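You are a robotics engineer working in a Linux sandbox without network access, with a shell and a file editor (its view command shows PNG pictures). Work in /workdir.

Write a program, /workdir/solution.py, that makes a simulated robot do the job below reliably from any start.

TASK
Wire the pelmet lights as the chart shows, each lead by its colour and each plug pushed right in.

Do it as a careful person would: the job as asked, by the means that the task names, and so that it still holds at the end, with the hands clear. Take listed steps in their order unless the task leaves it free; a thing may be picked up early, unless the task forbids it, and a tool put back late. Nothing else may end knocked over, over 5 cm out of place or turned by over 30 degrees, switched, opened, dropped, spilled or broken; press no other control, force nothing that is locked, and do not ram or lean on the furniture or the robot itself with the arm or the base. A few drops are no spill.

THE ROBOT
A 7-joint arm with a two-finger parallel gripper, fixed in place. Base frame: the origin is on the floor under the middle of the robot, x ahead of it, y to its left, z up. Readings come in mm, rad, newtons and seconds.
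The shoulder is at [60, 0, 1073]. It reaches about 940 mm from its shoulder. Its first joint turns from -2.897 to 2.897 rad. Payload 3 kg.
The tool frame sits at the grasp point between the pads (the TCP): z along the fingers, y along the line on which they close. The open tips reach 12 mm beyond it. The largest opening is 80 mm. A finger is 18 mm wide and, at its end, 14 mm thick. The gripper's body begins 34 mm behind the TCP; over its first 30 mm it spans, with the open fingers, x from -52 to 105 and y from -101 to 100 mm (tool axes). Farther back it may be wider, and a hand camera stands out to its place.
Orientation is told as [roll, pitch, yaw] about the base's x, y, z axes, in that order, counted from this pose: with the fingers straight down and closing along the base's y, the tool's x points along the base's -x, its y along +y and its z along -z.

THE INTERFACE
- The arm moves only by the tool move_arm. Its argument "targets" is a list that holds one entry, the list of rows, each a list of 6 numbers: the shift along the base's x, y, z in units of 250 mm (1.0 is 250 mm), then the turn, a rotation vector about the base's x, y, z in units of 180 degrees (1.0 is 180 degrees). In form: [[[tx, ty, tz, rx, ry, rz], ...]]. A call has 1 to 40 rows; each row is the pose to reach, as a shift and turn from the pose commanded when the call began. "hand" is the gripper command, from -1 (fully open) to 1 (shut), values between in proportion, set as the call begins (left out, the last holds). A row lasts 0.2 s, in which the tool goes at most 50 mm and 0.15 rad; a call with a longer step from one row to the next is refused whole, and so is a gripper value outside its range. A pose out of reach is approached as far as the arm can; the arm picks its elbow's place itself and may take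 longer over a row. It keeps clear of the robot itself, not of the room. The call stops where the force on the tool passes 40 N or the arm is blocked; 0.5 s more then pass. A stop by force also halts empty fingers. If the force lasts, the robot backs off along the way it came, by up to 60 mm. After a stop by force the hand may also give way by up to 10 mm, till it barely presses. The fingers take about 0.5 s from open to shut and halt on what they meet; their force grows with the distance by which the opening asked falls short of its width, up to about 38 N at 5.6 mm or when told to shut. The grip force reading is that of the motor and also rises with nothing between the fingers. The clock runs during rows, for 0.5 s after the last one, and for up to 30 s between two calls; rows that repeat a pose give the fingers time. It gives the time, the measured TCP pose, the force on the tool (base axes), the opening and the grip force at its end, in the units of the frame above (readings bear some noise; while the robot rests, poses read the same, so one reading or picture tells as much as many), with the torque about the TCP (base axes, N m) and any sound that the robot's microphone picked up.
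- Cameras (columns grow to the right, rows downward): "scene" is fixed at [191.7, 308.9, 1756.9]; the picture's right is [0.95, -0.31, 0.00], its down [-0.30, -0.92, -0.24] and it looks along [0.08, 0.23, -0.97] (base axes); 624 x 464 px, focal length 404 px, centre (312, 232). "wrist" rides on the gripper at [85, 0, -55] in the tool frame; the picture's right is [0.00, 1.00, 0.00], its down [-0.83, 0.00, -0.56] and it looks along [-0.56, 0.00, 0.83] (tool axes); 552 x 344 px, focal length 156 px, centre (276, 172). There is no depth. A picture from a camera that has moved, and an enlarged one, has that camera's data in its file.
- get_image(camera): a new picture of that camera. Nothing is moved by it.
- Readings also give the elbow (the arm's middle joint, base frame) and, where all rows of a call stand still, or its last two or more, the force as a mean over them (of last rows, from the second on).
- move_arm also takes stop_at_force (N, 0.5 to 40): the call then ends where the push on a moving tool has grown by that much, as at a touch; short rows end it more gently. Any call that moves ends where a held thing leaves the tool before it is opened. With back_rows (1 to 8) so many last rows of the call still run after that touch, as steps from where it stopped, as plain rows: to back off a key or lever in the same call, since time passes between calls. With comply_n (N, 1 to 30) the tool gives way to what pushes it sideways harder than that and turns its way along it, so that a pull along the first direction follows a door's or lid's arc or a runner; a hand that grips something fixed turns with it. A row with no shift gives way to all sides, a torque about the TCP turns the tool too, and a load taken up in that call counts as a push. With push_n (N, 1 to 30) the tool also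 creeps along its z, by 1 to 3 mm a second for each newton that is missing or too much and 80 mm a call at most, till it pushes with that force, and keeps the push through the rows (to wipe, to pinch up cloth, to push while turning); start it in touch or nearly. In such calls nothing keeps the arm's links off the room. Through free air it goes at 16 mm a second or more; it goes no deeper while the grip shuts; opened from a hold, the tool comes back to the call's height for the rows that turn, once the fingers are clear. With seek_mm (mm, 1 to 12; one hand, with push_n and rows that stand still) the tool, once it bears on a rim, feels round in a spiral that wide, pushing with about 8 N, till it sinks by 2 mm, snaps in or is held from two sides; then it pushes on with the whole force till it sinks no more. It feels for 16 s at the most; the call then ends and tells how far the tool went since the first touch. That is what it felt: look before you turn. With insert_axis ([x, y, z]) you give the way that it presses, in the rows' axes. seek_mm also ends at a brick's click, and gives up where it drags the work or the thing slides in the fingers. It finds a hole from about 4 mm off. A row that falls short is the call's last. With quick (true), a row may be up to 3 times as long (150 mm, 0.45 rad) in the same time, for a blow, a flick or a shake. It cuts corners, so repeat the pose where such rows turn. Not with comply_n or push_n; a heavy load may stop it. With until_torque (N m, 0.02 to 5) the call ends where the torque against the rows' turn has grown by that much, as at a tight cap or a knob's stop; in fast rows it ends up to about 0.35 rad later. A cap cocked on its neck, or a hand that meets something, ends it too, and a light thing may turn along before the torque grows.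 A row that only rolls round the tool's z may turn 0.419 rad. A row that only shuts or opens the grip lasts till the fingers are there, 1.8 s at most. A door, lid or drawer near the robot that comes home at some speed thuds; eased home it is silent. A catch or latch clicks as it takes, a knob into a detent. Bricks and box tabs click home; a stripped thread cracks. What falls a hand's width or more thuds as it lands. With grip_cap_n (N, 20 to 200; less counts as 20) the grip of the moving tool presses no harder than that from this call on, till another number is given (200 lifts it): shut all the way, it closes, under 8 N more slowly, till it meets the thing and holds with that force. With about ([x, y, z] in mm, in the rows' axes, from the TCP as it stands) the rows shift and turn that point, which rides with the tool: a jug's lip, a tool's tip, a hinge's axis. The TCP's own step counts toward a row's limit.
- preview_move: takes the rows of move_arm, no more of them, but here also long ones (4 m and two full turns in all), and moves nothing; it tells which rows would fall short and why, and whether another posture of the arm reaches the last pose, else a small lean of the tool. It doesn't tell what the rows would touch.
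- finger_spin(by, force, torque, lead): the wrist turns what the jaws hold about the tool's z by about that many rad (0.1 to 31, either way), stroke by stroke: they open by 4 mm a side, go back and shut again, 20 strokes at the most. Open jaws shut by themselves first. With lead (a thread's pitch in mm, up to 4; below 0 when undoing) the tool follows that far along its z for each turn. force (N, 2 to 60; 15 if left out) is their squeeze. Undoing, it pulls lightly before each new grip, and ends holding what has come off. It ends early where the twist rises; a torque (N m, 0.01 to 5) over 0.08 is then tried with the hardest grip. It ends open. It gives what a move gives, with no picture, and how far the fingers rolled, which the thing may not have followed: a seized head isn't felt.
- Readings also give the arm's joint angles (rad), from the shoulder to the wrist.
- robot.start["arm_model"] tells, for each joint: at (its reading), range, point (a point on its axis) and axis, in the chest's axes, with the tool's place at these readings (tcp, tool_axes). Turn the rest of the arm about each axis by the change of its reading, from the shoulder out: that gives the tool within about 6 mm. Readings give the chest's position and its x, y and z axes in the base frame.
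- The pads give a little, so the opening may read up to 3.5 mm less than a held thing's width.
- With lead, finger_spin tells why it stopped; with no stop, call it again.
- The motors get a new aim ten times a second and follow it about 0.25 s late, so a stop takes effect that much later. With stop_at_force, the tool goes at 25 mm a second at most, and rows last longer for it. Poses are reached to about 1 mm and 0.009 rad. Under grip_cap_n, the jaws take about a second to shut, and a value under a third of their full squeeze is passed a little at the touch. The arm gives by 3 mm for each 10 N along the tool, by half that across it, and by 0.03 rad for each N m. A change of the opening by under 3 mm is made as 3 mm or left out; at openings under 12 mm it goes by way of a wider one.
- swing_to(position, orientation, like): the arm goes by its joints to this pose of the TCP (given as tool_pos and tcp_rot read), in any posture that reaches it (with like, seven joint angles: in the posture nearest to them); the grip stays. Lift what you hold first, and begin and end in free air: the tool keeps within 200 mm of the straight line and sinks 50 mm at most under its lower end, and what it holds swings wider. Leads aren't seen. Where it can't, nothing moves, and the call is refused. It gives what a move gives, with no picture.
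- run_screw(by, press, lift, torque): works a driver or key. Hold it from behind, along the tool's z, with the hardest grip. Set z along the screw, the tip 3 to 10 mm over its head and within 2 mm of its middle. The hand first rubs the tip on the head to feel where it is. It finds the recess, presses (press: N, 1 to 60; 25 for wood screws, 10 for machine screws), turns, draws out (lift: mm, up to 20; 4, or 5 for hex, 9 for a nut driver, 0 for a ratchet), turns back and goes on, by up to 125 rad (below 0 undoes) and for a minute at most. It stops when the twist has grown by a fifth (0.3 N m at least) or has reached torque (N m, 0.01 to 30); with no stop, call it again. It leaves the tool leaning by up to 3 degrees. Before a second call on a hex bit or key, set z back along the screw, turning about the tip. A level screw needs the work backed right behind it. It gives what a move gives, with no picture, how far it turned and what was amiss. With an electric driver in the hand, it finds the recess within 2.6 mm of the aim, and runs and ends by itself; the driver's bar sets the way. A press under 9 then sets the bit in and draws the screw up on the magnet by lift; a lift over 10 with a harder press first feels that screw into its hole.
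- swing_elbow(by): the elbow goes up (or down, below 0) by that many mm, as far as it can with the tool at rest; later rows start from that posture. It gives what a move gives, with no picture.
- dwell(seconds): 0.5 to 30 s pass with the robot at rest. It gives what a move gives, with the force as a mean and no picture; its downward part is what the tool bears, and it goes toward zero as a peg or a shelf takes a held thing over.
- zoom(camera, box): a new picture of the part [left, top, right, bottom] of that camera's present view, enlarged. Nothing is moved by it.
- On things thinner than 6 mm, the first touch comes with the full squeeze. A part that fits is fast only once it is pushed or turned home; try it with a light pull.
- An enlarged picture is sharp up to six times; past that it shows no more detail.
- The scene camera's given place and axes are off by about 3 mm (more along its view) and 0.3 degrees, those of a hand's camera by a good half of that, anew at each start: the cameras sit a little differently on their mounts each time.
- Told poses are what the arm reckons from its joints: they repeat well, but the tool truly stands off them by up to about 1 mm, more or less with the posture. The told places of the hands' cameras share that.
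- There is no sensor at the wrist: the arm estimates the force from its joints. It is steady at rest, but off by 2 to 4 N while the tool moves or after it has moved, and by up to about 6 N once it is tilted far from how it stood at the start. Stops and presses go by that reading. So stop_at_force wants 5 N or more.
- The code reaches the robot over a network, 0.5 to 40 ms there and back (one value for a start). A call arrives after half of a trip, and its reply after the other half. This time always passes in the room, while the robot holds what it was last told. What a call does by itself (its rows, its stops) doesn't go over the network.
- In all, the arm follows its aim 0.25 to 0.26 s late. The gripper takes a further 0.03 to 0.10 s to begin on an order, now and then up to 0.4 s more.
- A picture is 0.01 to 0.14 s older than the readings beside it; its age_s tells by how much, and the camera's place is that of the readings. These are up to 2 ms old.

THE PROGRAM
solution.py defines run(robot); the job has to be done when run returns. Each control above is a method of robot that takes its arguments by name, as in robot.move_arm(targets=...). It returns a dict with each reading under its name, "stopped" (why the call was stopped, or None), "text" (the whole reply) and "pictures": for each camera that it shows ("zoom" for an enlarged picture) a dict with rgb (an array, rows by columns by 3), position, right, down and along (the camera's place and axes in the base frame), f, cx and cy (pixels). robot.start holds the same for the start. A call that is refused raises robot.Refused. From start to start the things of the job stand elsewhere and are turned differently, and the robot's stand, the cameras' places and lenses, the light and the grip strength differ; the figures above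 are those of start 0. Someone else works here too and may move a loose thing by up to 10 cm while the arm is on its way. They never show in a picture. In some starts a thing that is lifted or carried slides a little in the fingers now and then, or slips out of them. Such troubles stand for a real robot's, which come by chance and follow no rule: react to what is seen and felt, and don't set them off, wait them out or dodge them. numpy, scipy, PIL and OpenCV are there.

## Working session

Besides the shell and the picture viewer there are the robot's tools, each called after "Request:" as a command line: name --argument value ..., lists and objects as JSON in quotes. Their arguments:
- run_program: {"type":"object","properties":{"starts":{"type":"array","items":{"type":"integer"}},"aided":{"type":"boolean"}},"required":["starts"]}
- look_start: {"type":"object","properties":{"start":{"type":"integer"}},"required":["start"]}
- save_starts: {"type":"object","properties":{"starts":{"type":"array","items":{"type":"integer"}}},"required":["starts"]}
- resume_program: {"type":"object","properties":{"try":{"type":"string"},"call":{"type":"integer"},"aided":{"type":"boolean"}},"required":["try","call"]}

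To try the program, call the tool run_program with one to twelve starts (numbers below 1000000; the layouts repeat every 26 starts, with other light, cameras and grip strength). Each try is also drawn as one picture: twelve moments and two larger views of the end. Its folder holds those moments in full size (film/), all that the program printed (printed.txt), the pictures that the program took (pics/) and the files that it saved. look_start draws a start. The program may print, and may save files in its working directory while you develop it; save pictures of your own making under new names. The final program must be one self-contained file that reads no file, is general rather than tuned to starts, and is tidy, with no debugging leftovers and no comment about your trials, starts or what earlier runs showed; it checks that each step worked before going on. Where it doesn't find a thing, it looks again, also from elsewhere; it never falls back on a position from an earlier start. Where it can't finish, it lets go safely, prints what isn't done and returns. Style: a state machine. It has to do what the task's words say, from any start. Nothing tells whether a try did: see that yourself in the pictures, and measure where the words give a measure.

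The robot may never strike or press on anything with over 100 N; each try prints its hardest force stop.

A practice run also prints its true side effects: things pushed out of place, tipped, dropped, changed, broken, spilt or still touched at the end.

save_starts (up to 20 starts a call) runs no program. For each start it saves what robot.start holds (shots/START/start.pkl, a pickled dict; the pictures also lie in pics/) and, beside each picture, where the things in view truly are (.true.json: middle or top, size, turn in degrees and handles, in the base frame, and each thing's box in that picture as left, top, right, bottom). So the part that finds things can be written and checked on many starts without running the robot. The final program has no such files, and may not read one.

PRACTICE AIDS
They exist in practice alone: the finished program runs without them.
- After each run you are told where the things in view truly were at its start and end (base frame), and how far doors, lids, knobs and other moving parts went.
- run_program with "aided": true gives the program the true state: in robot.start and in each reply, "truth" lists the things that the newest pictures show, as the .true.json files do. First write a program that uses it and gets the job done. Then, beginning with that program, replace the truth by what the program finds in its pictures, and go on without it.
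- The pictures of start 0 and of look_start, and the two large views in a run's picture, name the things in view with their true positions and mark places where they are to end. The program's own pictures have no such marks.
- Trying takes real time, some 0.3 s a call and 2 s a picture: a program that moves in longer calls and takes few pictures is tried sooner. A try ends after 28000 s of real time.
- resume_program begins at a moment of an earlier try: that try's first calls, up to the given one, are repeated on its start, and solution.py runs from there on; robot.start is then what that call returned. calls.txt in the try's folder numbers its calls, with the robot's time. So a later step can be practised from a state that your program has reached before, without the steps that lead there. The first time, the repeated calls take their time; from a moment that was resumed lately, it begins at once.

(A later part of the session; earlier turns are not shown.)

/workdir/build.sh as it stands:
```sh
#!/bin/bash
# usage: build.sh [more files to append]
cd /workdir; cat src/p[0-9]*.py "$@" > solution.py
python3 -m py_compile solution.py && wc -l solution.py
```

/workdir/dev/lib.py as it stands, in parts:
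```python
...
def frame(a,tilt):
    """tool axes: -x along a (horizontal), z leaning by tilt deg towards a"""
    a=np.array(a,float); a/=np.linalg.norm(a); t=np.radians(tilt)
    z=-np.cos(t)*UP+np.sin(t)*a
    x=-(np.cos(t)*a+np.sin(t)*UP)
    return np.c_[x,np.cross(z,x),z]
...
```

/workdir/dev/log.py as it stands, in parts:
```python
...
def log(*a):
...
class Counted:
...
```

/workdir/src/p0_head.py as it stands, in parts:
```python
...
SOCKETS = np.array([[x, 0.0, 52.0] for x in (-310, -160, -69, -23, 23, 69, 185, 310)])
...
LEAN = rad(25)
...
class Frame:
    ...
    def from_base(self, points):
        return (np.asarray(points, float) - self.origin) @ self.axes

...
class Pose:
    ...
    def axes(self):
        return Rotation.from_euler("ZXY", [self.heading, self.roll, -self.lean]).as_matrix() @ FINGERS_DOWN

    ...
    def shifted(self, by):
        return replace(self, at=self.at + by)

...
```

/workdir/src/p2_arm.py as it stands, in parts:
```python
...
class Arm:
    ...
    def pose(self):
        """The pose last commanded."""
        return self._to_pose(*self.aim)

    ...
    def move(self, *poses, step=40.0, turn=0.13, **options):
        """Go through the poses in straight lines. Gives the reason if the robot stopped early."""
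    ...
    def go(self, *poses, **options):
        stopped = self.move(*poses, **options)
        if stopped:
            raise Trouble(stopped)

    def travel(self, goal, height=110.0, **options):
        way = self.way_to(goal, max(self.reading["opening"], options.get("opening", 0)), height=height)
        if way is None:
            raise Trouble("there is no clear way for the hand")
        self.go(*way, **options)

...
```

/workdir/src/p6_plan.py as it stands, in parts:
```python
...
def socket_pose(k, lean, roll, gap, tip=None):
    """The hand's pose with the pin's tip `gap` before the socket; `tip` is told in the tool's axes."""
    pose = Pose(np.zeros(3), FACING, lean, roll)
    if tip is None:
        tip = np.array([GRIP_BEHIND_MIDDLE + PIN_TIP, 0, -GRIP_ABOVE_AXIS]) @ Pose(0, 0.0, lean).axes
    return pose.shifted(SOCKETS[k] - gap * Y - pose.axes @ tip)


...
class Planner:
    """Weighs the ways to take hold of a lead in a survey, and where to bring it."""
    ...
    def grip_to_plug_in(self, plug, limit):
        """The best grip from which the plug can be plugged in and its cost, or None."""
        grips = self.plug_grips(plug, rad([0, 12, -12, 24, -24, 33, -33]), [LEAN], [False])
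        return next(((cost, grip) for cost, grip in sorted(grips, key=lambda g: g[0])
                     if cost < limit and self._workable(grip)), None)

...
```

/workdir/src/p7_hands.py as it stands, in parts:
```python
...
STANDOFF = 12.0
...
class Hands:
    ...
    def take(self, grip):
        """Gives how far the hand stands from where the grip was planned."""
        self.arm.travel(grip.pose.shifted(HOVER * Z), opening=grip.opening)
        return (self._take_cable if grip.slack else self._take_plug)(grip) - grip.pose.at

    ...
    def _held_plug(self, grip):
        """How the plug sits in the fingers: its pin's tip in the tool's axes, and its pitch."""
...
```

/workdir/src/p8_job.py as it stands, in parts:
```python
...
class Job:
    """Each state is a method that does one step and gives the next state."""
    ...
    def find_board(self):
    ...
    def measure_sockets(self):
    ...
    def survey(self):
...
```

View /workdir/dev/m0.png

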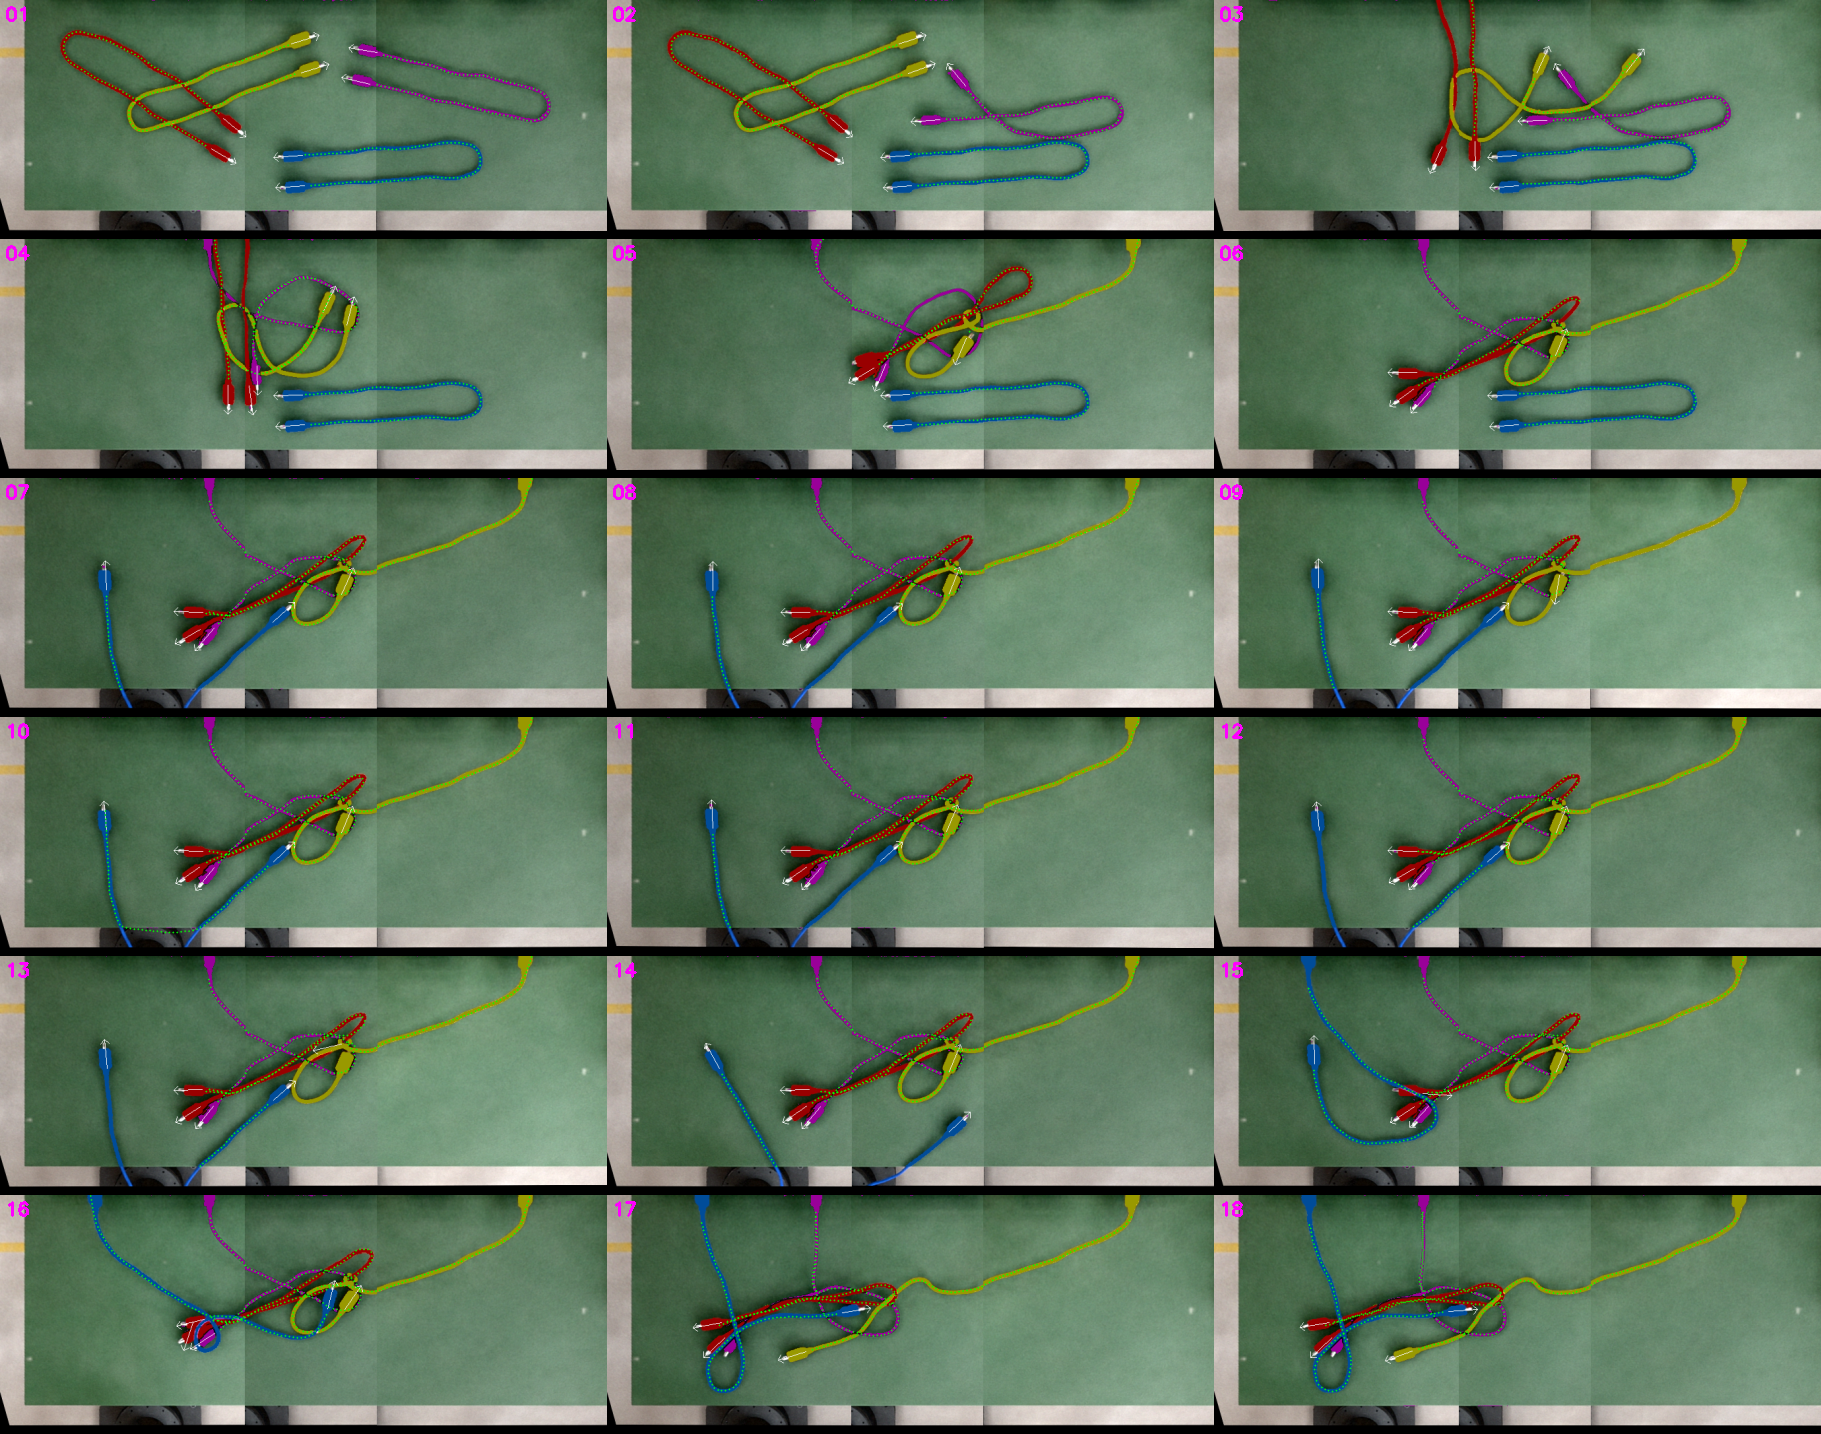

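View /workdir/runs/012_start0/film.png

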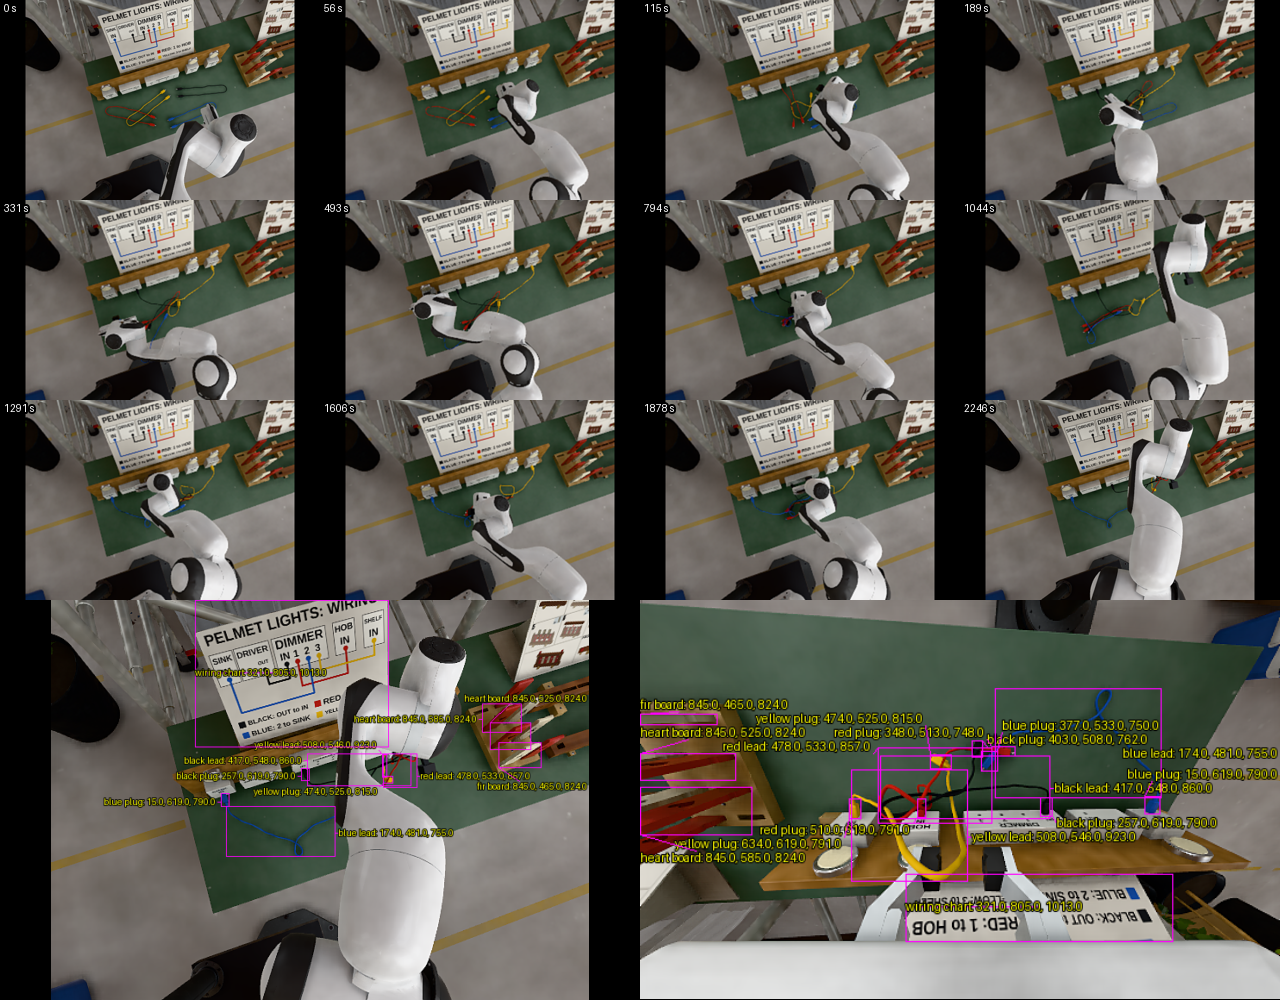

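```bash
cd /workdir && cat > dev/x4.py <<'E'
def truth(arm,colour):
    r=arm.robot.get_image(camera='wrist')
    m=arm.measured
    return [arm.frame.from_base(t['centre'])-m.at for t in r.get('truth',[]) if t['name']==colour+' plug' and np.linalg.norm(arm.frame.from_base(t['centre'])-m.at)<40]
def run(robot):
    job=Job(Counted(robot)); arm=job.arm; H=job.hands
    job.find_board(); job.measure_sockets(); job.survey()
    pl=Planner(arm,job.table,[])
    plug=min(job.table.plugs['blue'],key=lambda p:p.at[1])
    g=pl.grip_to_plug_in(plug,3)[1]; H.take(g)
    arm.go(arm.pose.shifted(20*Z))
    k=4
    arm.travel(socket_pose(k,LEAN,0,STANDOFF),step=25)
    tip,pitch=H._held_plug(g); log('truth rel',*truth(arm,'blue'))
    for dz in (1.5,0,-1.5,-3):
        arm.go(socket_pose(k,LEAN,0,4,tip).shifted(dz*Z),step=5)
        f0=np.array(arm.reading['force']); out=[]
        for gap in (1,-1,-3,-5,-6,-7):
            arm.move(socket_pose(k,LEAN,0,gap,tip).shifted(dz*Z),step=1)
            m=arm.measured; e=m.at+m.axes@tip-SOCKETS[k]
            out.append(np.r_[e[1:],((np.array(arm.reading['force'])-f0)@arm.frame.axes)[1:]])
        log('dz',dz,*out,*truth(arm,'blue'))
    dz=-1.5
    arm.go(socket_pose(k,LEAN,0,4,tip).shifted(dz*Z),step=5)
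    for gap in np.arange(-6,-20,-1.0):
        st=arm.move(socket_pose(k,LEAN,0,gap,tip).shifted(dz*Z),step=1)
        m=arm.measured; e=m.at+m.axes@tip-SOCKETS[k]
        log(gap,e,(np.array(arm.reading['force'])-f0)@arm.frame.axes,arm.snapped)
        if st or arm.snapped: break
    log('truth rel',*truth(arm,'blue'),arm.measured)
E
./build.sh dev/log.py dev/x4.py
```

```text
1329 solution.py
```

Request:
run_program --starts '[0,13,24]' --aided true

```text
start 0: the program ran to its end; ended at 95 s after 77 calls; force stops 0; side effects: pl blue lead a is still touched; picture: runs/013_start0/film.png
truly, at the start (base frame, mm): black lead middle [561.0, 509.0, 743.0]; black plug middle [402.0, 521.0, 747.0], turned -76.0 degrees; black plug middle [412.0, 566.0, 747.0], turned 79.0 degrees; red lead middle [63.0, 521.0, 744.0]; red plug middle [187.0, 413.0, 747.0], turned 171.0 degrees; red plug middle [203.0, 457.0, 747.0], turned -40.0 degrees; blue lead middle [458.0, 397.0, 743.0]; blue plug middle [303.0, 363.0, 747.0], turned -95.0 degrees; blue plug middle [300.0, 409.0, 747.0], turned -80.0 degrees; yellow lead middle [169.0, 506.0, 743.0]; yellow plug middle [324.0, 538.0, 747.0], turned 108.0 degrees; yellow plug middle [310.0, 582.0, 747.0], turned 115.0 degrees
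truly, at the end (base frame, mm): black lead middle [561.0, 509.0, 743.0]; black plug middle [402.0, 521.0, 747.0], turned -76.0 degrees; black plug middle [412.0, 566.0, 747.0], turned 79.0 degrees; red lead middle [63.0, 521.0, 744.0]; red plug middle [187.0, 413.0, 747.0], turned 171.0 degrees; blue lead middle [424.0, 483.0, 751.0]; blue plug middle [348.0, 619.0, 790.0], turned 103.0 degrees; yellow lead middle [169.0, 506.0, 743.0]; yellow plug middle [324.0, 538.0, 747.0], turned 108.0 degrees; yellow plug middle [310.0, 582.0, 747.0], turned 115.0 degrees; wiring chart middle [321.0, 805.0, 1013.0], turned -1.0 degrees

start 13: the program ran to its end; ended at 90 s after 75 calls; force stops 0; side effects: pl blue lead a is still touched; picture: runs/013_start13/film.png
truly, at the start (base frame, mm): black lead middle [595.0, 549.0, 743.0]; black plug middle [438.0, 576.0, 747.0], turned -81.0 degrees; black plug middle [452.0, 619.0, 747.0], turned 74.0 degrees; red lead middle [126.0, 441.0, 743.0]; red plug middle [269.0, 372.0, 747.0], turned -5.0 degrees; red plug middle [284.0, 415.0, 747.0], turned -164.0 degrees; blue lead middle [580.0, 360.0, 742.0]; blue plug middle [434.0, 423.0, 747.0], turned 64.0 degrees; blue plug middle [458.0, 463.0, 747.0], turned 54.0 degrees; yellow lead middle [106.0, 535.0, 743.0]; yellow plug middle [265.0, 529.0, 747.0], turned -138.0 degrees; yellow plug middle [260.0, 574.0, 747.0], turned 32.0 degrees
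truly, at the end (base frame, mm): black lead middle [595.0, 549.0, 743.0]; black plug middle [438.0, 576.0, 747.0], turned -81.0 degrees; black plug middle [452.0, 619.0, 747.0], turned 74.0 degrees; red lead middle [126.0, 441.0, 743.0]; red plug middle [269.0, 372.0, 747.0], turned 149.0 degrees; red plug middle [284.0, 415.0, 747.0], turned -164.0 degrees; blue lead middle [364.0, 426.0, 751.0]; blue plug middle [348.0, 619.0, 790.0], turned 82.0 degrees; blue plug middle [487.0, 507.0, 747.0], turned -161.0 degrees; yellow lead middle [106.0, 535.0, 743.0]; yellow plug middle [265.0, 529.0, 747.0], turned -138.0 degrees; yellow plug middle [260.0, 574.0, 747.0], turned 32.0 degrees; wiring chart middle [318.0, 802.0, 1013.0], turned 0.0 degrees

start 24: the program ran to its end; ended at 93 s after 76 calls; force stops 0; side effects: pl blue lead a is still touched; picture: runs/013_start24/film.png
truly, at the start (base frame, mm): black lead middle [795.0, 113.0, 743.0]; black plug middle [674.0, 216.0, 747.0], turned -111.0 degrees; black plug middle [708.0, 246.0, 747.0], turned 43.0 degrees; red lead middle [336.0, 438.0, 743.0]; red plug middle [381.0, 285.0, 747.0], turned 59.0 degrees; red plug middle [423.0, 305.0, 747.0], turned -133.0 degrees; blue lead middle [612.0, 38.0, 743.0]; blue plug middle [492.0, 142.0, 747.0], turned -148.0 degrees; blue plug middle [527.0, 173.0, 747.0], turned -134.0 degrees; yellow lead middle [370.0, 537.0, 744.0]; yellow plug middle [464.0, 422.0, 747.0], turned 130.0 degrees; yellow plug middle [503.0, 446.0, 747.0], turned 123.0 degrees
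truly, at the end (base frame, mm): black lead middle [795.0, 113.0, 743.0]; black plug middle [674.0, 216.0, 747.0], turned -111.0 degrees; black plug middle [708.0, 246.0, 747.0], turned 43.0 degrees; red lead middle [336.0, 438.0, 743.0]; red plug middle [381.0, 285.0, 747.0], turned 59.0 degrees; red plug middle [423.0, 305.0, 747.0], turned -133.0 degrees; blue lead middle [532.0, 167.0, 752.0]; blue plug middle [613.0, 333.0, 790.0], turned 51.0 degrees; blue plug middle [563.0, 243.0, 747.0], turned -133.0 degrees; yellow lead middle [370.0, 537.0, 744.0]; yellow plug middle [464.0, 422.0, 747.0], turned 130.0 degrees; yellow plug middle [503.0, 446.0, 747.0], turned 123.0 degrees; wiring chart middle [720.0, 485.0, 1013.0], turned -45.0 degrees
```

```bash
cd /workdir; for s in 0 13 24; do tail -n +5 runs/013_start$s/log.txt | cut -c1-230; done
```

```text
[22] hover blue(-24.3,-270.3,7.0 h-176 p0.0) 0.92
[24] hover blue(-22.6,-270.2,8.7 h-176 p-3.8) 0.90
[27] shut 13.00
[30] held blue(7.8,0.0,-10.2 h0 p-1.5) 0.89 13.00
[31] truth rel [-0.1, 4.7, -11.6]
[39] dz 1.50 [-0.8, 1.5, -0.3, 0.5] [1.3, 1.3, -1.0, 1.3] [3.2, 1.5, -1.3, 1.5] [3.6, 0.9, -4.1, 0.7] [4.5, 0.2, -4.7, -0.3] [5.4, 0.1, -6.3, 0.7] [-0.4, 3.9, -11.9]
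[47] dz 0 [-1.0, 0.1, -0.2, 0.9] [0.7, -0.0, -0.5, 1.0] [3.0, 0.1, -1.4, 0.1] [4.6, 0.1, -3.7, 0.0] [5.5, 0.1, -5.5, -0.3] [5.8, 0.1, -7.1, -0.1] [-0.4, 4.5, -11.8]
[55] dz -1.50 [-0.8, -1.6, -0.7, 0.3] [1.0, -1.8, -1.1, 1.0] [3.1, -1.6, -0.7, 1.3] [4.6, -1.0, -0.4, 2.2] [5.3, -1.1, -4.9, 3.7] [5.4, -1.1, -6.3, 2.8] [-0.5, 3.9, -11.6]
[63] dz -3 [-0.8, -3.1, -1.4, -0.4] [1.1, -3.0, -2.3, -0.7] [3.5, -3.2, -1.3, -1.1] [4.2, -2.8, -4.7, -0.2] [5.3, -2.1, -5.6, 0.3] [5.7, -2.2, -7.7, 1.6] [-0.5, 4.6, -11.4]
[65] -6.00 [0.2, 4.9, -1.9] [1.9, -5.3, -2.9] False
[66] -7.00 [0.1, 5.5, -2.0] [0.6, -6.9, -1.1] False
[67] -8.00 [0.1, 5.6, -2.0] [1.0, -8.1, -1.9] False
[68] -9.00 [0.2, 6.5, -2.1] [-0.1, -10.8, -0.8] False
[69] -10.00 [0.2, 6.5, -2.1] [-0.1, -10.8, -0.8] False
[70] -11.00 [0.3, 7.4, -2.1] [0.1, -12.8, 1.1] False
[71] -12.00 [-0.0, 7.8, -2.1] [-0.6, -16.0, 1.8] False
[72] -13.00 [-0.0, 7.8, -2.1] [-0.9, -17.2, 2.2] False
[73] -14.00 [-0.0, 8.2, -2.2] [-1.7, -18.9, 2.4] False
[74] -15.00 [0.1, 8.3, -2.3] [-1.8, -20.2, 2.7] False
[75] -16.00 [0.2, 10.9, -1.9] [-2.2, -17.6, 2.3] False
[76]    <  ['heard: snap'] [-2.8, -16.1, 2.2]
[76] -17.00 [0.1, 12.1, -2.3] [-2.4, -18.0, 2.4] True
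[77] truth rel [-0.2, 4.2, -10.5] (23.1,-19.7,60.8 h90 l25 r0)
[22] hover blue(107.6,-209.6,7.0 h149 p0.0) 0.94
[24] hover blue(110.5,-211.2,10.0 h149 p-3.6) 0.90
[27] shut 13.00
[30] held blue(8.4,1.2,-12.0 h0 p-1.2) 0.89 13.00
[31] truth rel [-1.3, 5.0, -13.8]
[39] dz 1.50 [-1.1, 1.4, -0.4, 1.7] [1.3, 1.3, 1.8, 2.4] [3.0, 1.3, 0.2, 2.2] [4.2, 0.8, -1.3, 0.5] [4.3, 0.7, -3.7, 0.0] [6.1, 0.1, -2.8, -0.7] [-1.1, 5.4, -14.0]
[47] dz 0 [-1.3, -0.6, -1.4, -0.8] [0.7, -0.4, -1.5, 0.2] [3.2, -0.5, -1.8, -0.4] [4.6, 0.0, -2.7, -0.4] [5.3, 0.1, -4.6, -0.3] [6.3, 0.2, -6.7, -1.7] [-1.1, 5.2, -14.0]
[55] dz -1.50 [-1.3, -1.5, -2.6, -0.1] [0.6, -1.5, -1.1, 1.4] [3.4, -1.7, -1.5, 0.4] [4.7, -1.3, -2.0, 3.6] [5.1, -1.2, -4.0, 3.3] [6.0, -1.0, -4.9, 2.9] [-1.1, 5.5, -13.8]
[63] dz -3 [-1.0, -3.3, -1.4, 1.1] [1.1, -3.3, -1.1, 1.3] [2.9, -3.2, -1.2, 2.1] [4.3, -3.0, -3.2, 1.7] [5.4, -2.2, -2.1, 1.3] [5.8, -2.3, -4.1, 3.2] [-1.0, 5.8, -13.4]
[65] -6.00 [-0.2, 5.0, -1.9] [1.5, -4.4, -0.8] False
[66] -7.00 [-0.3, 6.2, -1.8] [0.0, -5.5, -0.3] False
[67] -8.00 [-0.3, 6.7, -1.8] [-0.4, -6.0, -0.2] False
[68] -9.00 [-0.2, 6.6, -1.9] [-0.4, -7.0, 0.2] False
[69] -10.00 [-0.4, 7.4, -2.0] [-0.3, -9.3, 0.5] False
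[70] -11.00 [-0.4, 7.8, -2.0] [-0.9, -10.3, 1.2] False
[71] -12.00 [-0.4, 7.9, -1.9] [-1.1, -11.2, 1.4] False
[72] -13.00 [-0.3, 9.3, -1.9] [-2.0, -13.4, 1.3] False
[73] -14.00 [-0.5, 10.5, -1.9] [-1.6, -13.3, 0.5] False
[74]    <  ['heard: snap'] [-1.6, -13.4, 0.8]
[74] -15.00 [-0.3, 11.5, -1.9] [0.4, -13.2, 1.8] True
[75] truth rel [-1.2, 6.0, -13.0] (24.1,-20.8,62.9 h90 l25 r0)
[22] hover blue(69.8,-234.5,7.0 h176 p0.0) 0.92
[24] hover blue(70.8,-234.7,8.0 h176 p-2.6) 0.90
[27] shut 13.10
[30] held blue(5.9,0.5,-9.8 h0 p-1.2) 0.90 13.10
[31] truth rel [-1.0, 4.4, -10.7]
[39] dz 1.50 [-0.7, 1.2, -1.1, -0.6] [0.4, 1.2, -0.7, 0.0] [2.7, 1.3, 0.1, -0.1] [4.3, 1.2, -1.1, -1.4] [4.8, 0.5, -5.3, -1.9] [6.5, -0.3, -2.9, -4.0] [-1.1, 4.3, -10.6]
[47] dz 0 [-1.4, 0.4, 0.7, -0.1] [0.6, -0.5, 0.3, -0.1] [2.6, -0.6, 0.8, -0.5] [4.3, -0.3, 0.9, -0.4] [5.5, -0.4, 0.7, -0.8] [6.4, -0.4, -0.8, -0.7] [-1.3, 4.5, -10.3]
[55] dz -1.50 [-1.6, -1.0, -0.7, -0.2] [0.8, -1.2, -1.6, -0.7] [3.0, -1.5, -1.0, 1.2] [4.5, -0.6, -1.7, 2.8] [5.3, -0.6, -2.3, 2.8] [6.5, -0.7, -3.5, 3.5] [-1.3, 4.4, -11.0]
[63] dz -3 [-1.6, -3.4, 0.2, 0.2] [0.5, -3.3, -0.0, 1.4] [2.5, -3.1, -1.5, 1.6] [3.7, -3.1, -0.4, 0.5] [4.3, -2.7, -3.3, 2.2] [4.7, -2.7, -7.1, 2.8] [-1.1, 4.7, -10.1]
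[65] -6.00 [-0.0, 5.6, -1.8] [0.9, -2.0, 1.4] False
[66] -7.00 [-0.0, 5.6, -1.8] [1.1, -1.9, 1.0] False
[67] -8.00 [-0.1, 6.5, -1.7] [2.3, -4.0, 1.1] False
[68] -9.00 [-0.1, 7.1, -1.7] [2.1, -4.9, 1.1] False
[69] -10.00 [0.1, 7.9, -1.7] [1.6, -6.1, 1.2] False
[70] -11.00 [0.1, 8.5, -1.6] [1.2, -7.8, 1.8] False
[71] -12.00 [-0.0, 9.4, -1.5] [0.9, -8.4, 2.3] False
[72] -13.00 [-0.0, 9.4, -1.5] [1.1, -8.1, 2.4] False
[73] -14.00 [0.1, 10.7, -1.5] [1.4, -8.7, 2.8] False
[74] -15.00 [-0.1, 11.6, -1.3] [0.9, -9.2, 1.6] False
[75]    <  ['heard: snap'] [-6.2, -7.3, 2.3]
[75] -16.00 [0.0, 12.8, -1.5] [1.0, -9.5, 1.5] True
[76] truth rel [-1.3, 3.7, -10.3] (23.4,-17.1,60.9 h90 l25 r-0)
```

```bash
cd /workdir && ls && wc -l src/* dev/* 2>/dev/null && cat build.sh && cat src/p0_head.py src/p1_room.py
```

```text
__pycache__
build.sh
dev
pics
runs
shots
solution.py
src
start0
    115 src/p0_head.py
    115 src/p1_room.py
    151 src/p2_arm.py
     63 src/p3_view.py
    125 src/p4_board.py
    239 src/p5_table.py
    183 src/p6_plan.py
    121 src/p7_hands.py
    130 src/p8_job.py
      0 dev/__pycache__
     12 dev/a1.py
     48 dev/bf.py
      0 dev/boards.json
     19 dev/colstat.py
     51 dev/dl.py
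     22 dev/geo.py
     16 dev/geo2.py
     28 dev/geo3.py
     50 dev/lib.py
     57 dev/log.py
  13979 dev/m0.png
   5569 dev/m1.png
  11891 dev/m2.png
     13 dev/mont.py
     22 dev/plugstat.py
      8 dev/starts.py
      8 dev/sv.py
     12 dev/t_chart.py
     15 dev/t_chart2.py
     15 dev/t_ik.py
      0 dev/trueboards.json
     24 dev/x1.py
     28 dev/x2.py
     39 dev/x3.py
     30 dev/x4.py
  33198 total
```

```bash
cd /workdir && cat src/p2_arm.py src/p3_view.py
```

```text
# ------------------------------------------------------------------------------------------ the arm

def tool_in_base(reading):
    axes = Rotation.from_euler("xyz", reading["tcp_rot"]).as_matrix() @ FINGERS_DOWN
    return np.array(reading["tool_pos"]), axes


class Arm:
    """Moves the hand to poses in the working frame, by ways that keep clear of the room."""

    def __init__(self, robot):
        self.robot, self.kinematics, self.room = robot, Kinematics(robot.start), Room()
        self.frame = Frame()
        self.camera_errors = {"wrist": np.zeros(6), "scene": np.zeros(6)}
        self.reading = robot.start
        self.opening = robot.start["opening"]
        self.aim = tool_in_base(self.reading)

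    def _to_pose(self, at, axes):
        return self.unwound(Pose.from_axes(self.frame.from_base(at), self.frame.axes.T @ axes))

    def _to_base(self, pose):
        return self.frame.to_base(pose.at), self.frame.axes @ pose.axes

    @property
    def pose(self):
        """The pose last commanded."""
        return self._to_pose(*self.aim)

    @property
    def measured(self):
        return self._to_pose(*tool_in_base(self.reading))

    def unwound(self, pose):
        """The same pose, its heading counted so that a straight way to it stays in the wrist's range."""
        at = self.frame.to_base(pose.at)
        turn = self.kinematics.wrist_turn(at, pose.heading + self.frame.yaw)
        middle = self.kinematics.bearing(self.frame.origin)
        return replace(pose, heading=middle + wrap(self.kinematics.bearing(at) - middle) + turn - self.frame.yaw)

    def posture(self, pose):
        """Joint angles that reach the pose with the links clear of the room, or None."""
        joints = self.kinematics.solve(*self._to_base(pose))
        if joints is None:
            return None
        middles, radii = self.kinematics.link_balls(joints)
        return joints if (self.room.distance(self.frame.from_base(middles)) - radii).min() > 8 else None

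    def fits(self, pose, opening, margin=4.0):
        return self.room.hand_clearance(pose, opening) > margin and self.posture(pose) is not None

    def way_is_clear(self, poses, opening, margin=3.0):
        poses = [self.unwound(p) for p in poses]
        legs = list(zip(poses, poses[1:]))
        margin = min(margin, self.room.hand_clearance(poses[0], opening) - 1)
        return (all(self.room.hand_clearance(p, opening) > margin for a, b in legs for p in a.line_to(b, 12, 0.1))
                and all(self.posture(p) is not None for a, b in legs for p in a.line_to(b, 70, 0.45)))

    def way_to(self, goal, opening, start=None, height=110.0):
        """Waypoints to the goal: up, away from the board as far as the turn needs, across, and down."""
        start = start or self.pose
        if not self.fits(goal, opening, 3):
            return None
        for back, up in ((0, 0), (60, 0), (120, 0), (150, 70), (190, 0), (190, 150)):
            for lean in (1, 0.5, 0):
                ends = [Pose(np.r_[p.at[0], np.clip(p.at[1], -200 if lean == 0 else -999, -back),
                                   max(p.at[2], height + up)], p.heading, lean * p.lean, lean * p.roll)
                        for p in (start, goal)]
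                over = [p.at_height(max(p.at[2], height - 40 * (lean < 1))) for p in (start, goal)]
                way = [over[0], *ends, over[1], goal]
                if self.way_is_clear([start, *way], opening):
                    return way
        return None

    def _call(self, rows, opening=None, **options):
        if opening is not None:
            self.opening, options["hand"] = opening, 1 - opening / 40
        self.reading = self.robot.move_arm(targets=[[[float(v) for v in row] for row in rows]], **options)
        return self.reading["stopped"]

    def move(self, *poses, step=40.0, turn=0.13, **options):
        """Go through the poses in straight lines. Gives the reason if the robot stopped early."""
        corners = [self.pose] + [self.unwound(p) for p in poses]
        path = [self._to_base(p) for a, b in zip(corners, corners[1:]) for p in a.line_to(b, step, turn)]
        path.append(path[-1])
        for first in range(0, len(path), 40):
            part, (at, axes) = path[first:first + 40], self.aim
            rows = [np.r_[(p - at) / 250, Rotation.from_matrix(a @ axes.T).as_rotvec() / np.pi] for p, a in part]
            stopped = self._call(rows, **options)
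            options.pop("opening", None)
            self.aim = part[-1]
            short = np.linalg.norm(self.aim[0] - self.reading["tool_pos"]) > 12
            if stopped or short:
                self.settle()
                return stopped or "the arm fell short"
        return None

    def go(self, *poses, **options):
        stopped = self.move(*poses, **options)
        if stopped:
            raise Trouble(stopped)

    def travel(self, goal, height=110.0, **options):
        way = self.way_to(goal, max(self.reading["opening"], options.get("opening", 0)), height=height)
        if way is None:
            raise Trouble("there is no clear way for the hand")
        self.go(*way, **options)

    def feel(self, goal, force, step=2.0):
        """Go slowly towards the goal. True if something was touched on the way."""
        return self.move(goal, step=step, stop_at_force=force) is not None

    def push(self, force, seek=None):
        """Push towards the board, feeling round for the hole if `seek` is given. True if a plug snapped in."""
        search = {"seek_mm": seek} if seek else {}
        self._call(np.zeros((3 if seek else 12, 6)), push_n=force, insert_axis=self.frame.axes[:, 1].tolist(), **search)
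        self.settle()
        return self.snapped

    @property
    def snapped(self):
        return "snap" in self.reading["text"]

    def settle(self):
        """Take the measured pose as the commanded one."""
        self.aim = tool_in_base(self.reading)

    def set_opening(self, opening):
        """Gives the opening that the fingers came to."""
        self._call(np.zeros((3, 6)), opening)
        return self.reading["opening"]

    def look(self, at=None, camera="wrist"):
        """A new picture, enlarged to the points `at` if they are given."""
        if at is None:
            picture = self.robot.get_image(camera=camera)["pictures"][camera]
        else:
            picture = self.robot.zoom(camera=camera, box=self.camera(camera).box_around(at))["pictures"]["zoom"]
        return View(picture, self.frame).corrected(self.camera_errors[camera])

    def camera(self, name="wrist"):
        """The camera's first picture, with the camera placed where it is now."""
        picture = dict(self.robot.start["pictures"][name])
        if name == "wrist":
            (first_at, first_axes), (at, axes) = tool_in_base(self.robot.start), tool_in_base(self.reading)
            turn = axes @ first_axes.T
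            picture.update({key: turn @ picture[key] for key in ("right", "down", "along")},
                           position=at + turn @ (picture["position"] - first_at))
        return View(picture, self.frame)


# ----------------------------------------------------------------------------------------- pictures

class View:
    """A picture with its camera, told in a frame."""

    def __init__(self, picture, frame):
        self.rgb = np.ascontiguousarray(picture["rgb"])
        self.at = frame.from_base(picture["position"])
        self.axes = np.array([picture["right"], picture["down"], picture["along"]]) @ frame.axes
        self.focal, self.centre = picture["f"], np.array([picture["cx"], picture["cy"]]) - 0.5

    def corrected(self, error):
        """The same picture, its camera shifted and turned in its own axes by the six numbers."""
        view = copy(self)
        view.at = self.at + error[:3] @ self.axes
        view.axes = Rotation.from_rotvec(error[3:]).as_matrix() @ self.axes
        return view

    def told_in(self, origin, axes):
        """The same picture, told in a frame with this origin and these axes."""
        view = copy(self)
        view.at, view.axes = (self.at - origin) @ axes, self.axes @ axes
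        return view

    def project(self, points):
        local = (points - self.at) @ self.axes.T
        return self.centre + self.focal * local[..., :2] / np.maximum(local[..., 2:], 1e-3)

    def rays(self, pixels):
        flat = (np.asarray(pixels, float) - self.centre) / self.focal
        return unit(flat @ self.axes[:2] + self.axes[2])

    def on_plane(self, pixels, axis, level):
        """Where the pixels' rays meet the plane on which coordinate `axis` is `level`."""
        rays = self.rays(pixels)
        return self.at + rays * ((level - self.at[axis]) / rays[..., axis])[..., None]

    def sample(self, image, points):
        """The image's values at the points (rows by columns by 3); 0 outside the picture."""
        pixels = np.clip(self.project(points), -9, 9999).astype(np.float32)
        return cv2.remap(image, pixels[..., 0], pixels[..., 1], cv2.INTER_LINEAR)

    def box_around(self, points):
        """The part of the picture that holds the points, in the picture's shape, for enlarging."""
        size = np.array(self.rgb.shape[1::-1], float)
        pixels = np.clip(self.project(points) + 0.5, 0, size)
        low, high = pixels.min(0), pixels.max(0)
        half = size / 2 * np.clip(((high - low) / size).max(), 1 / 6, 1)
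        middle = np.clip((low + high) / 2, half, size - half)
        return [float(v) for v in np.r_[middle - half, middle + half]]


def hue_saturation_value(rgb, blur=0.6):
    """Hue in degrees, saturation from 0 to 1, value from 0 to 255."""
    return cv2.split(cv2.cvtColor(cv2.GaussianBlur(rgb.astype(np.float32), (0, 0), blur), cv2.COLOR_RGB2HSV))


def plane(corner, across, down, width, height, step):
    """A sheet of points (rows by columns by 3), to see a flat thing square on."""
    a, d = np.meshgrid(np.arange(0, width, step), np.arange(0, height, step))
    return corner + a[..., None] * across + d[..., None] * down
```

```bash
cd /workdir && cat src/p4_board.py
```

```text
# ------------------------------------------------------------------------- the board and its chart

def board_pattern():
    """Places on and around the board: what shows there, and how much that speaks for the board."""
    on = np.concatenate([np.linspace(a + 10, b - 10, 2 + (b - a) // 35) for a, b in MODULES])
    gaps = [-365, -263, -114, 112, 138, 232, 262, 365]
    bare = np.r_[-385, -360, -260:141:40, 247, 360, 385]
    return (("white", 1.0, np.r_[grid(on, [10, 28], [101]), grid(on, [0], [40])]),
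            ("white", -1.0, np.r_[grid(gaps, [30], [101]), grid(on, [-14], [20])]),
            ("wood", 1.0, np.r_[grid(bare, [38], [120, 150]), grid(bare, [46], [165])]),
            ("wood", -0.5, np.r_[grid([-412, 412], [38], [120, 150]), grid(bare[3:-4], [70], [178])]),
            ("green", 0.5, grid(bare, [-60], [0])))


def find_board(view):
    """The board's frame, roughly, from a picture from above (base frame), and a score up to 2.5."""
    hue, saturation, value = hue_saturation_value(view.rgb)
    masks = {"white": (saturation < 0.18) & (value > 105),
             "wood": (hue > 20) & (hue < 49) & (saturation > 0.43) & (value > 40),
             "green": (hue > 90) & (hue < 180) & (saturation > 0.16)}
    if not masks["wood"].any():
        return Frame(), 0.0
    soft = {name: cv2.GaussianBlur(mask.astype(np.float32), (0, 0), 1.5) for name, mask in masks.items()}
    pattern = board_pattern()

    def score(origins, yaw):
        origins = np.c_[origins, np.full(len(origins), BENCH_HEIGHT)][:, None]
        return sum(weight * view.sample(soft[name], origins + Frame(yaw=yaw).to_base(points)).mean(1)
                   for name, weight, points in pattern)

    wood = view.on_plane(np.argwhere(masks["wood"])[:, ::-1], 2, BENCH_HEIGHT + 135)
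    wood = 12 * np.unique(np.round(wood[:, :2] / 12), axis=0)
    guesses = []
    for yaw in rad(np.arange(-180, 180, 3)):
        origins = wood - 38 * towards(yaw + FACING)[:2]
        scores = score(origins, yaw)
        guesses.append((scores.max(), *origins[scores.argmax()], 300 * yaw))
    simplex = max(guesses)[1:] + np.r_[np.zeros((1, 3)), 6 * np.eye(3)]
    best = minimize(lambda v: -score(v[None, :2], v[2] / 300)[0], simplex[0], method="Nelder-Mead",
                    options={"initial_simplex": simplex, "xatol": 0.2})
    return Frame([*best.x[:2], BENCH_HEIGHT], best.x[2] / 300), -best.fun


def grey(view):
    return view.rgb.astype(np.float32).mean(2)


def hole_contrast(view, points):
    """How much each point of the faces looks like a dark hole with white all round it."""
    image = grey(view)
    ring = np.min([view.sample(image, points + 7.5 * (np.cos(a) * X + np.sin(a) * Z))
                   for a in rad(np.arange(0, 360, 45))], 0)
    return np.maximum(ring - view.sample(image, points), 0) / (ring + 30)


def find_hole(view, guess, reach=4.0):
    """The middle of the hole near the guess, in the plane of the faces; None if it doesn't show."""
    near = plane(guess - reach * (X + Z), X, Z, 2 * reach, 2 * reach, 0.5)
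    contrast = hole_contrast(view, near)
    if contrast.max() < 0.25:
        return None
    middle = near[contrast > 0.8 * contrast.max()].mean(0)
    for _ in range(2):
        patch = plane(middle - 6.5 * (X + Z), X, Z, 13.1, 13.1, 0.25)
        shade = view.sample(grey(view), patch)
        dark = np.clip((0.8 * np.percentile(shade, 75) - shade) / np.percentile(shade, 75), 0, 0.4)
        dark *= np.linalg.norm(patch - middle, axis=2) < 6.5
        if not 12 < dark.sum() / 0.4 / 16 < 70:
            return None
        middle = (patch * dark[..., None]).sum((0, 1)) / dark.sum()
    return middle


def sockets_moved(by):
    """The sockets of a board that is shifted and a little turned (x, y, z, turn)."""
    return by[..., None, :3] + SOCKETS + by[..., None, 3:] * SOCKETS[:, :1] * Y


def locate_sockets(views):
    """How the board stands in the frame (shift, turn) and how the camera sits on its mount, or None."""
    near = np.arange(-20, 21, 2.5)
    guesses = grid(near, near, near[2:-2], rad([-1, -0.5, 0, 0.5, 1]))
    guess = guesses[sum(hole_contrast(view, sockets_moved(guesses)).sum(1) for view in views).argmax()]
    sights = []
    for view in views:
        holes = {k: find_hole(view, point, 5) for k, point in enumerate(sockets_moved(guess))}
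        holes = {k: view.project(hole) for k, hole in holes.items() if hole is not None}
        if holes:
            sights.append((view, list(holes), np.array(list(holes.values()))))
    seen = [k for _, ks, _ in sights for k in ks]
    if len(set(seen)) < len(SOCKETS) or len(seen) < 1.5 * len(SOCKETS):
        return None

    def misses(v):
        true_views = [(view.corrected(v[4:]), ks, pixels) for view, ks, pixels in sights]
        rays = [np.cross(sockets_moved(v[:4])[ks] - view.at, view.rays(pixels)) for view, ks, pixels in true_views]
        return np.r_[np.vstack(rays).ravel(), v[4:7] / 4, v[7:] / rad(0.25)]

    fit = least_squares(misses, np.r_[guess, np.zeros(6)], loss="soft_l1", x_scale="jac")
    return (fit.x[:4], fit.x[4:]) if np.percentile(np.abs(fit.fun), 95) < 2 else None


CHART_UP = unit(CHART_TOP - CHART_FOOT)
CHART_SHEET = plane(CHART_TOP - 250 * X, X, -CHART_UP, 500, 310, 1.0)


def read_chart(view):
    """The colour that the chart gives each socket, from left to right, or None.

    The chart draws the sockets in one row, spaced as on the board, each as a dot in its lead's colour.
    """
    hue, saturation, value = hue_saturation_value(view.sample(view.rgb, CHART_SHEET))
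    paper = cv2.dilate(value, np.ones((21, 21)))
    tinted = (saturation > 0.35) & (value > 0.3 * paper)
    inks = {"black": (value < 0.55 * paper) & ~tinted, "red": tinted & ((hue < 20) | (hue > 335)),
            "blue": tinted & (hue > 195) & (hue < 250), "yellow": tinted & (hue > 30) & (hue < 65)}
    ink = np.stack([inks[colour] for colour in COLOURS], -1).astype(np.float32)
    dots = cv2.GaussianBlur(ink, (0, 0), 3) - cv2.GaussianBlur(ink, (0, 0), 7)
    rows = grid(np.arange(225, 276), np.arange(60, 200), np.arange(0.5, 0.65, 0.004))
    columns = np.round(rows[:, :1] + rows[:, 2:] * SOCKETS[:, 0]).astype(int)
    found = cv2.dilate(dots, np.ones((5, 3)))[rows[:, 1:2].astype(int), columns]
    best = found[np.log(np.maximum(found.max(2), 0.01)).sum(1).argmax()]
    colours = [COLOURS[n] for n in best.argmax(1)]
    return colours if best.max(1).min() > 0.15 and sorted(colours) == sorted(2 * COLOURS) else None
```

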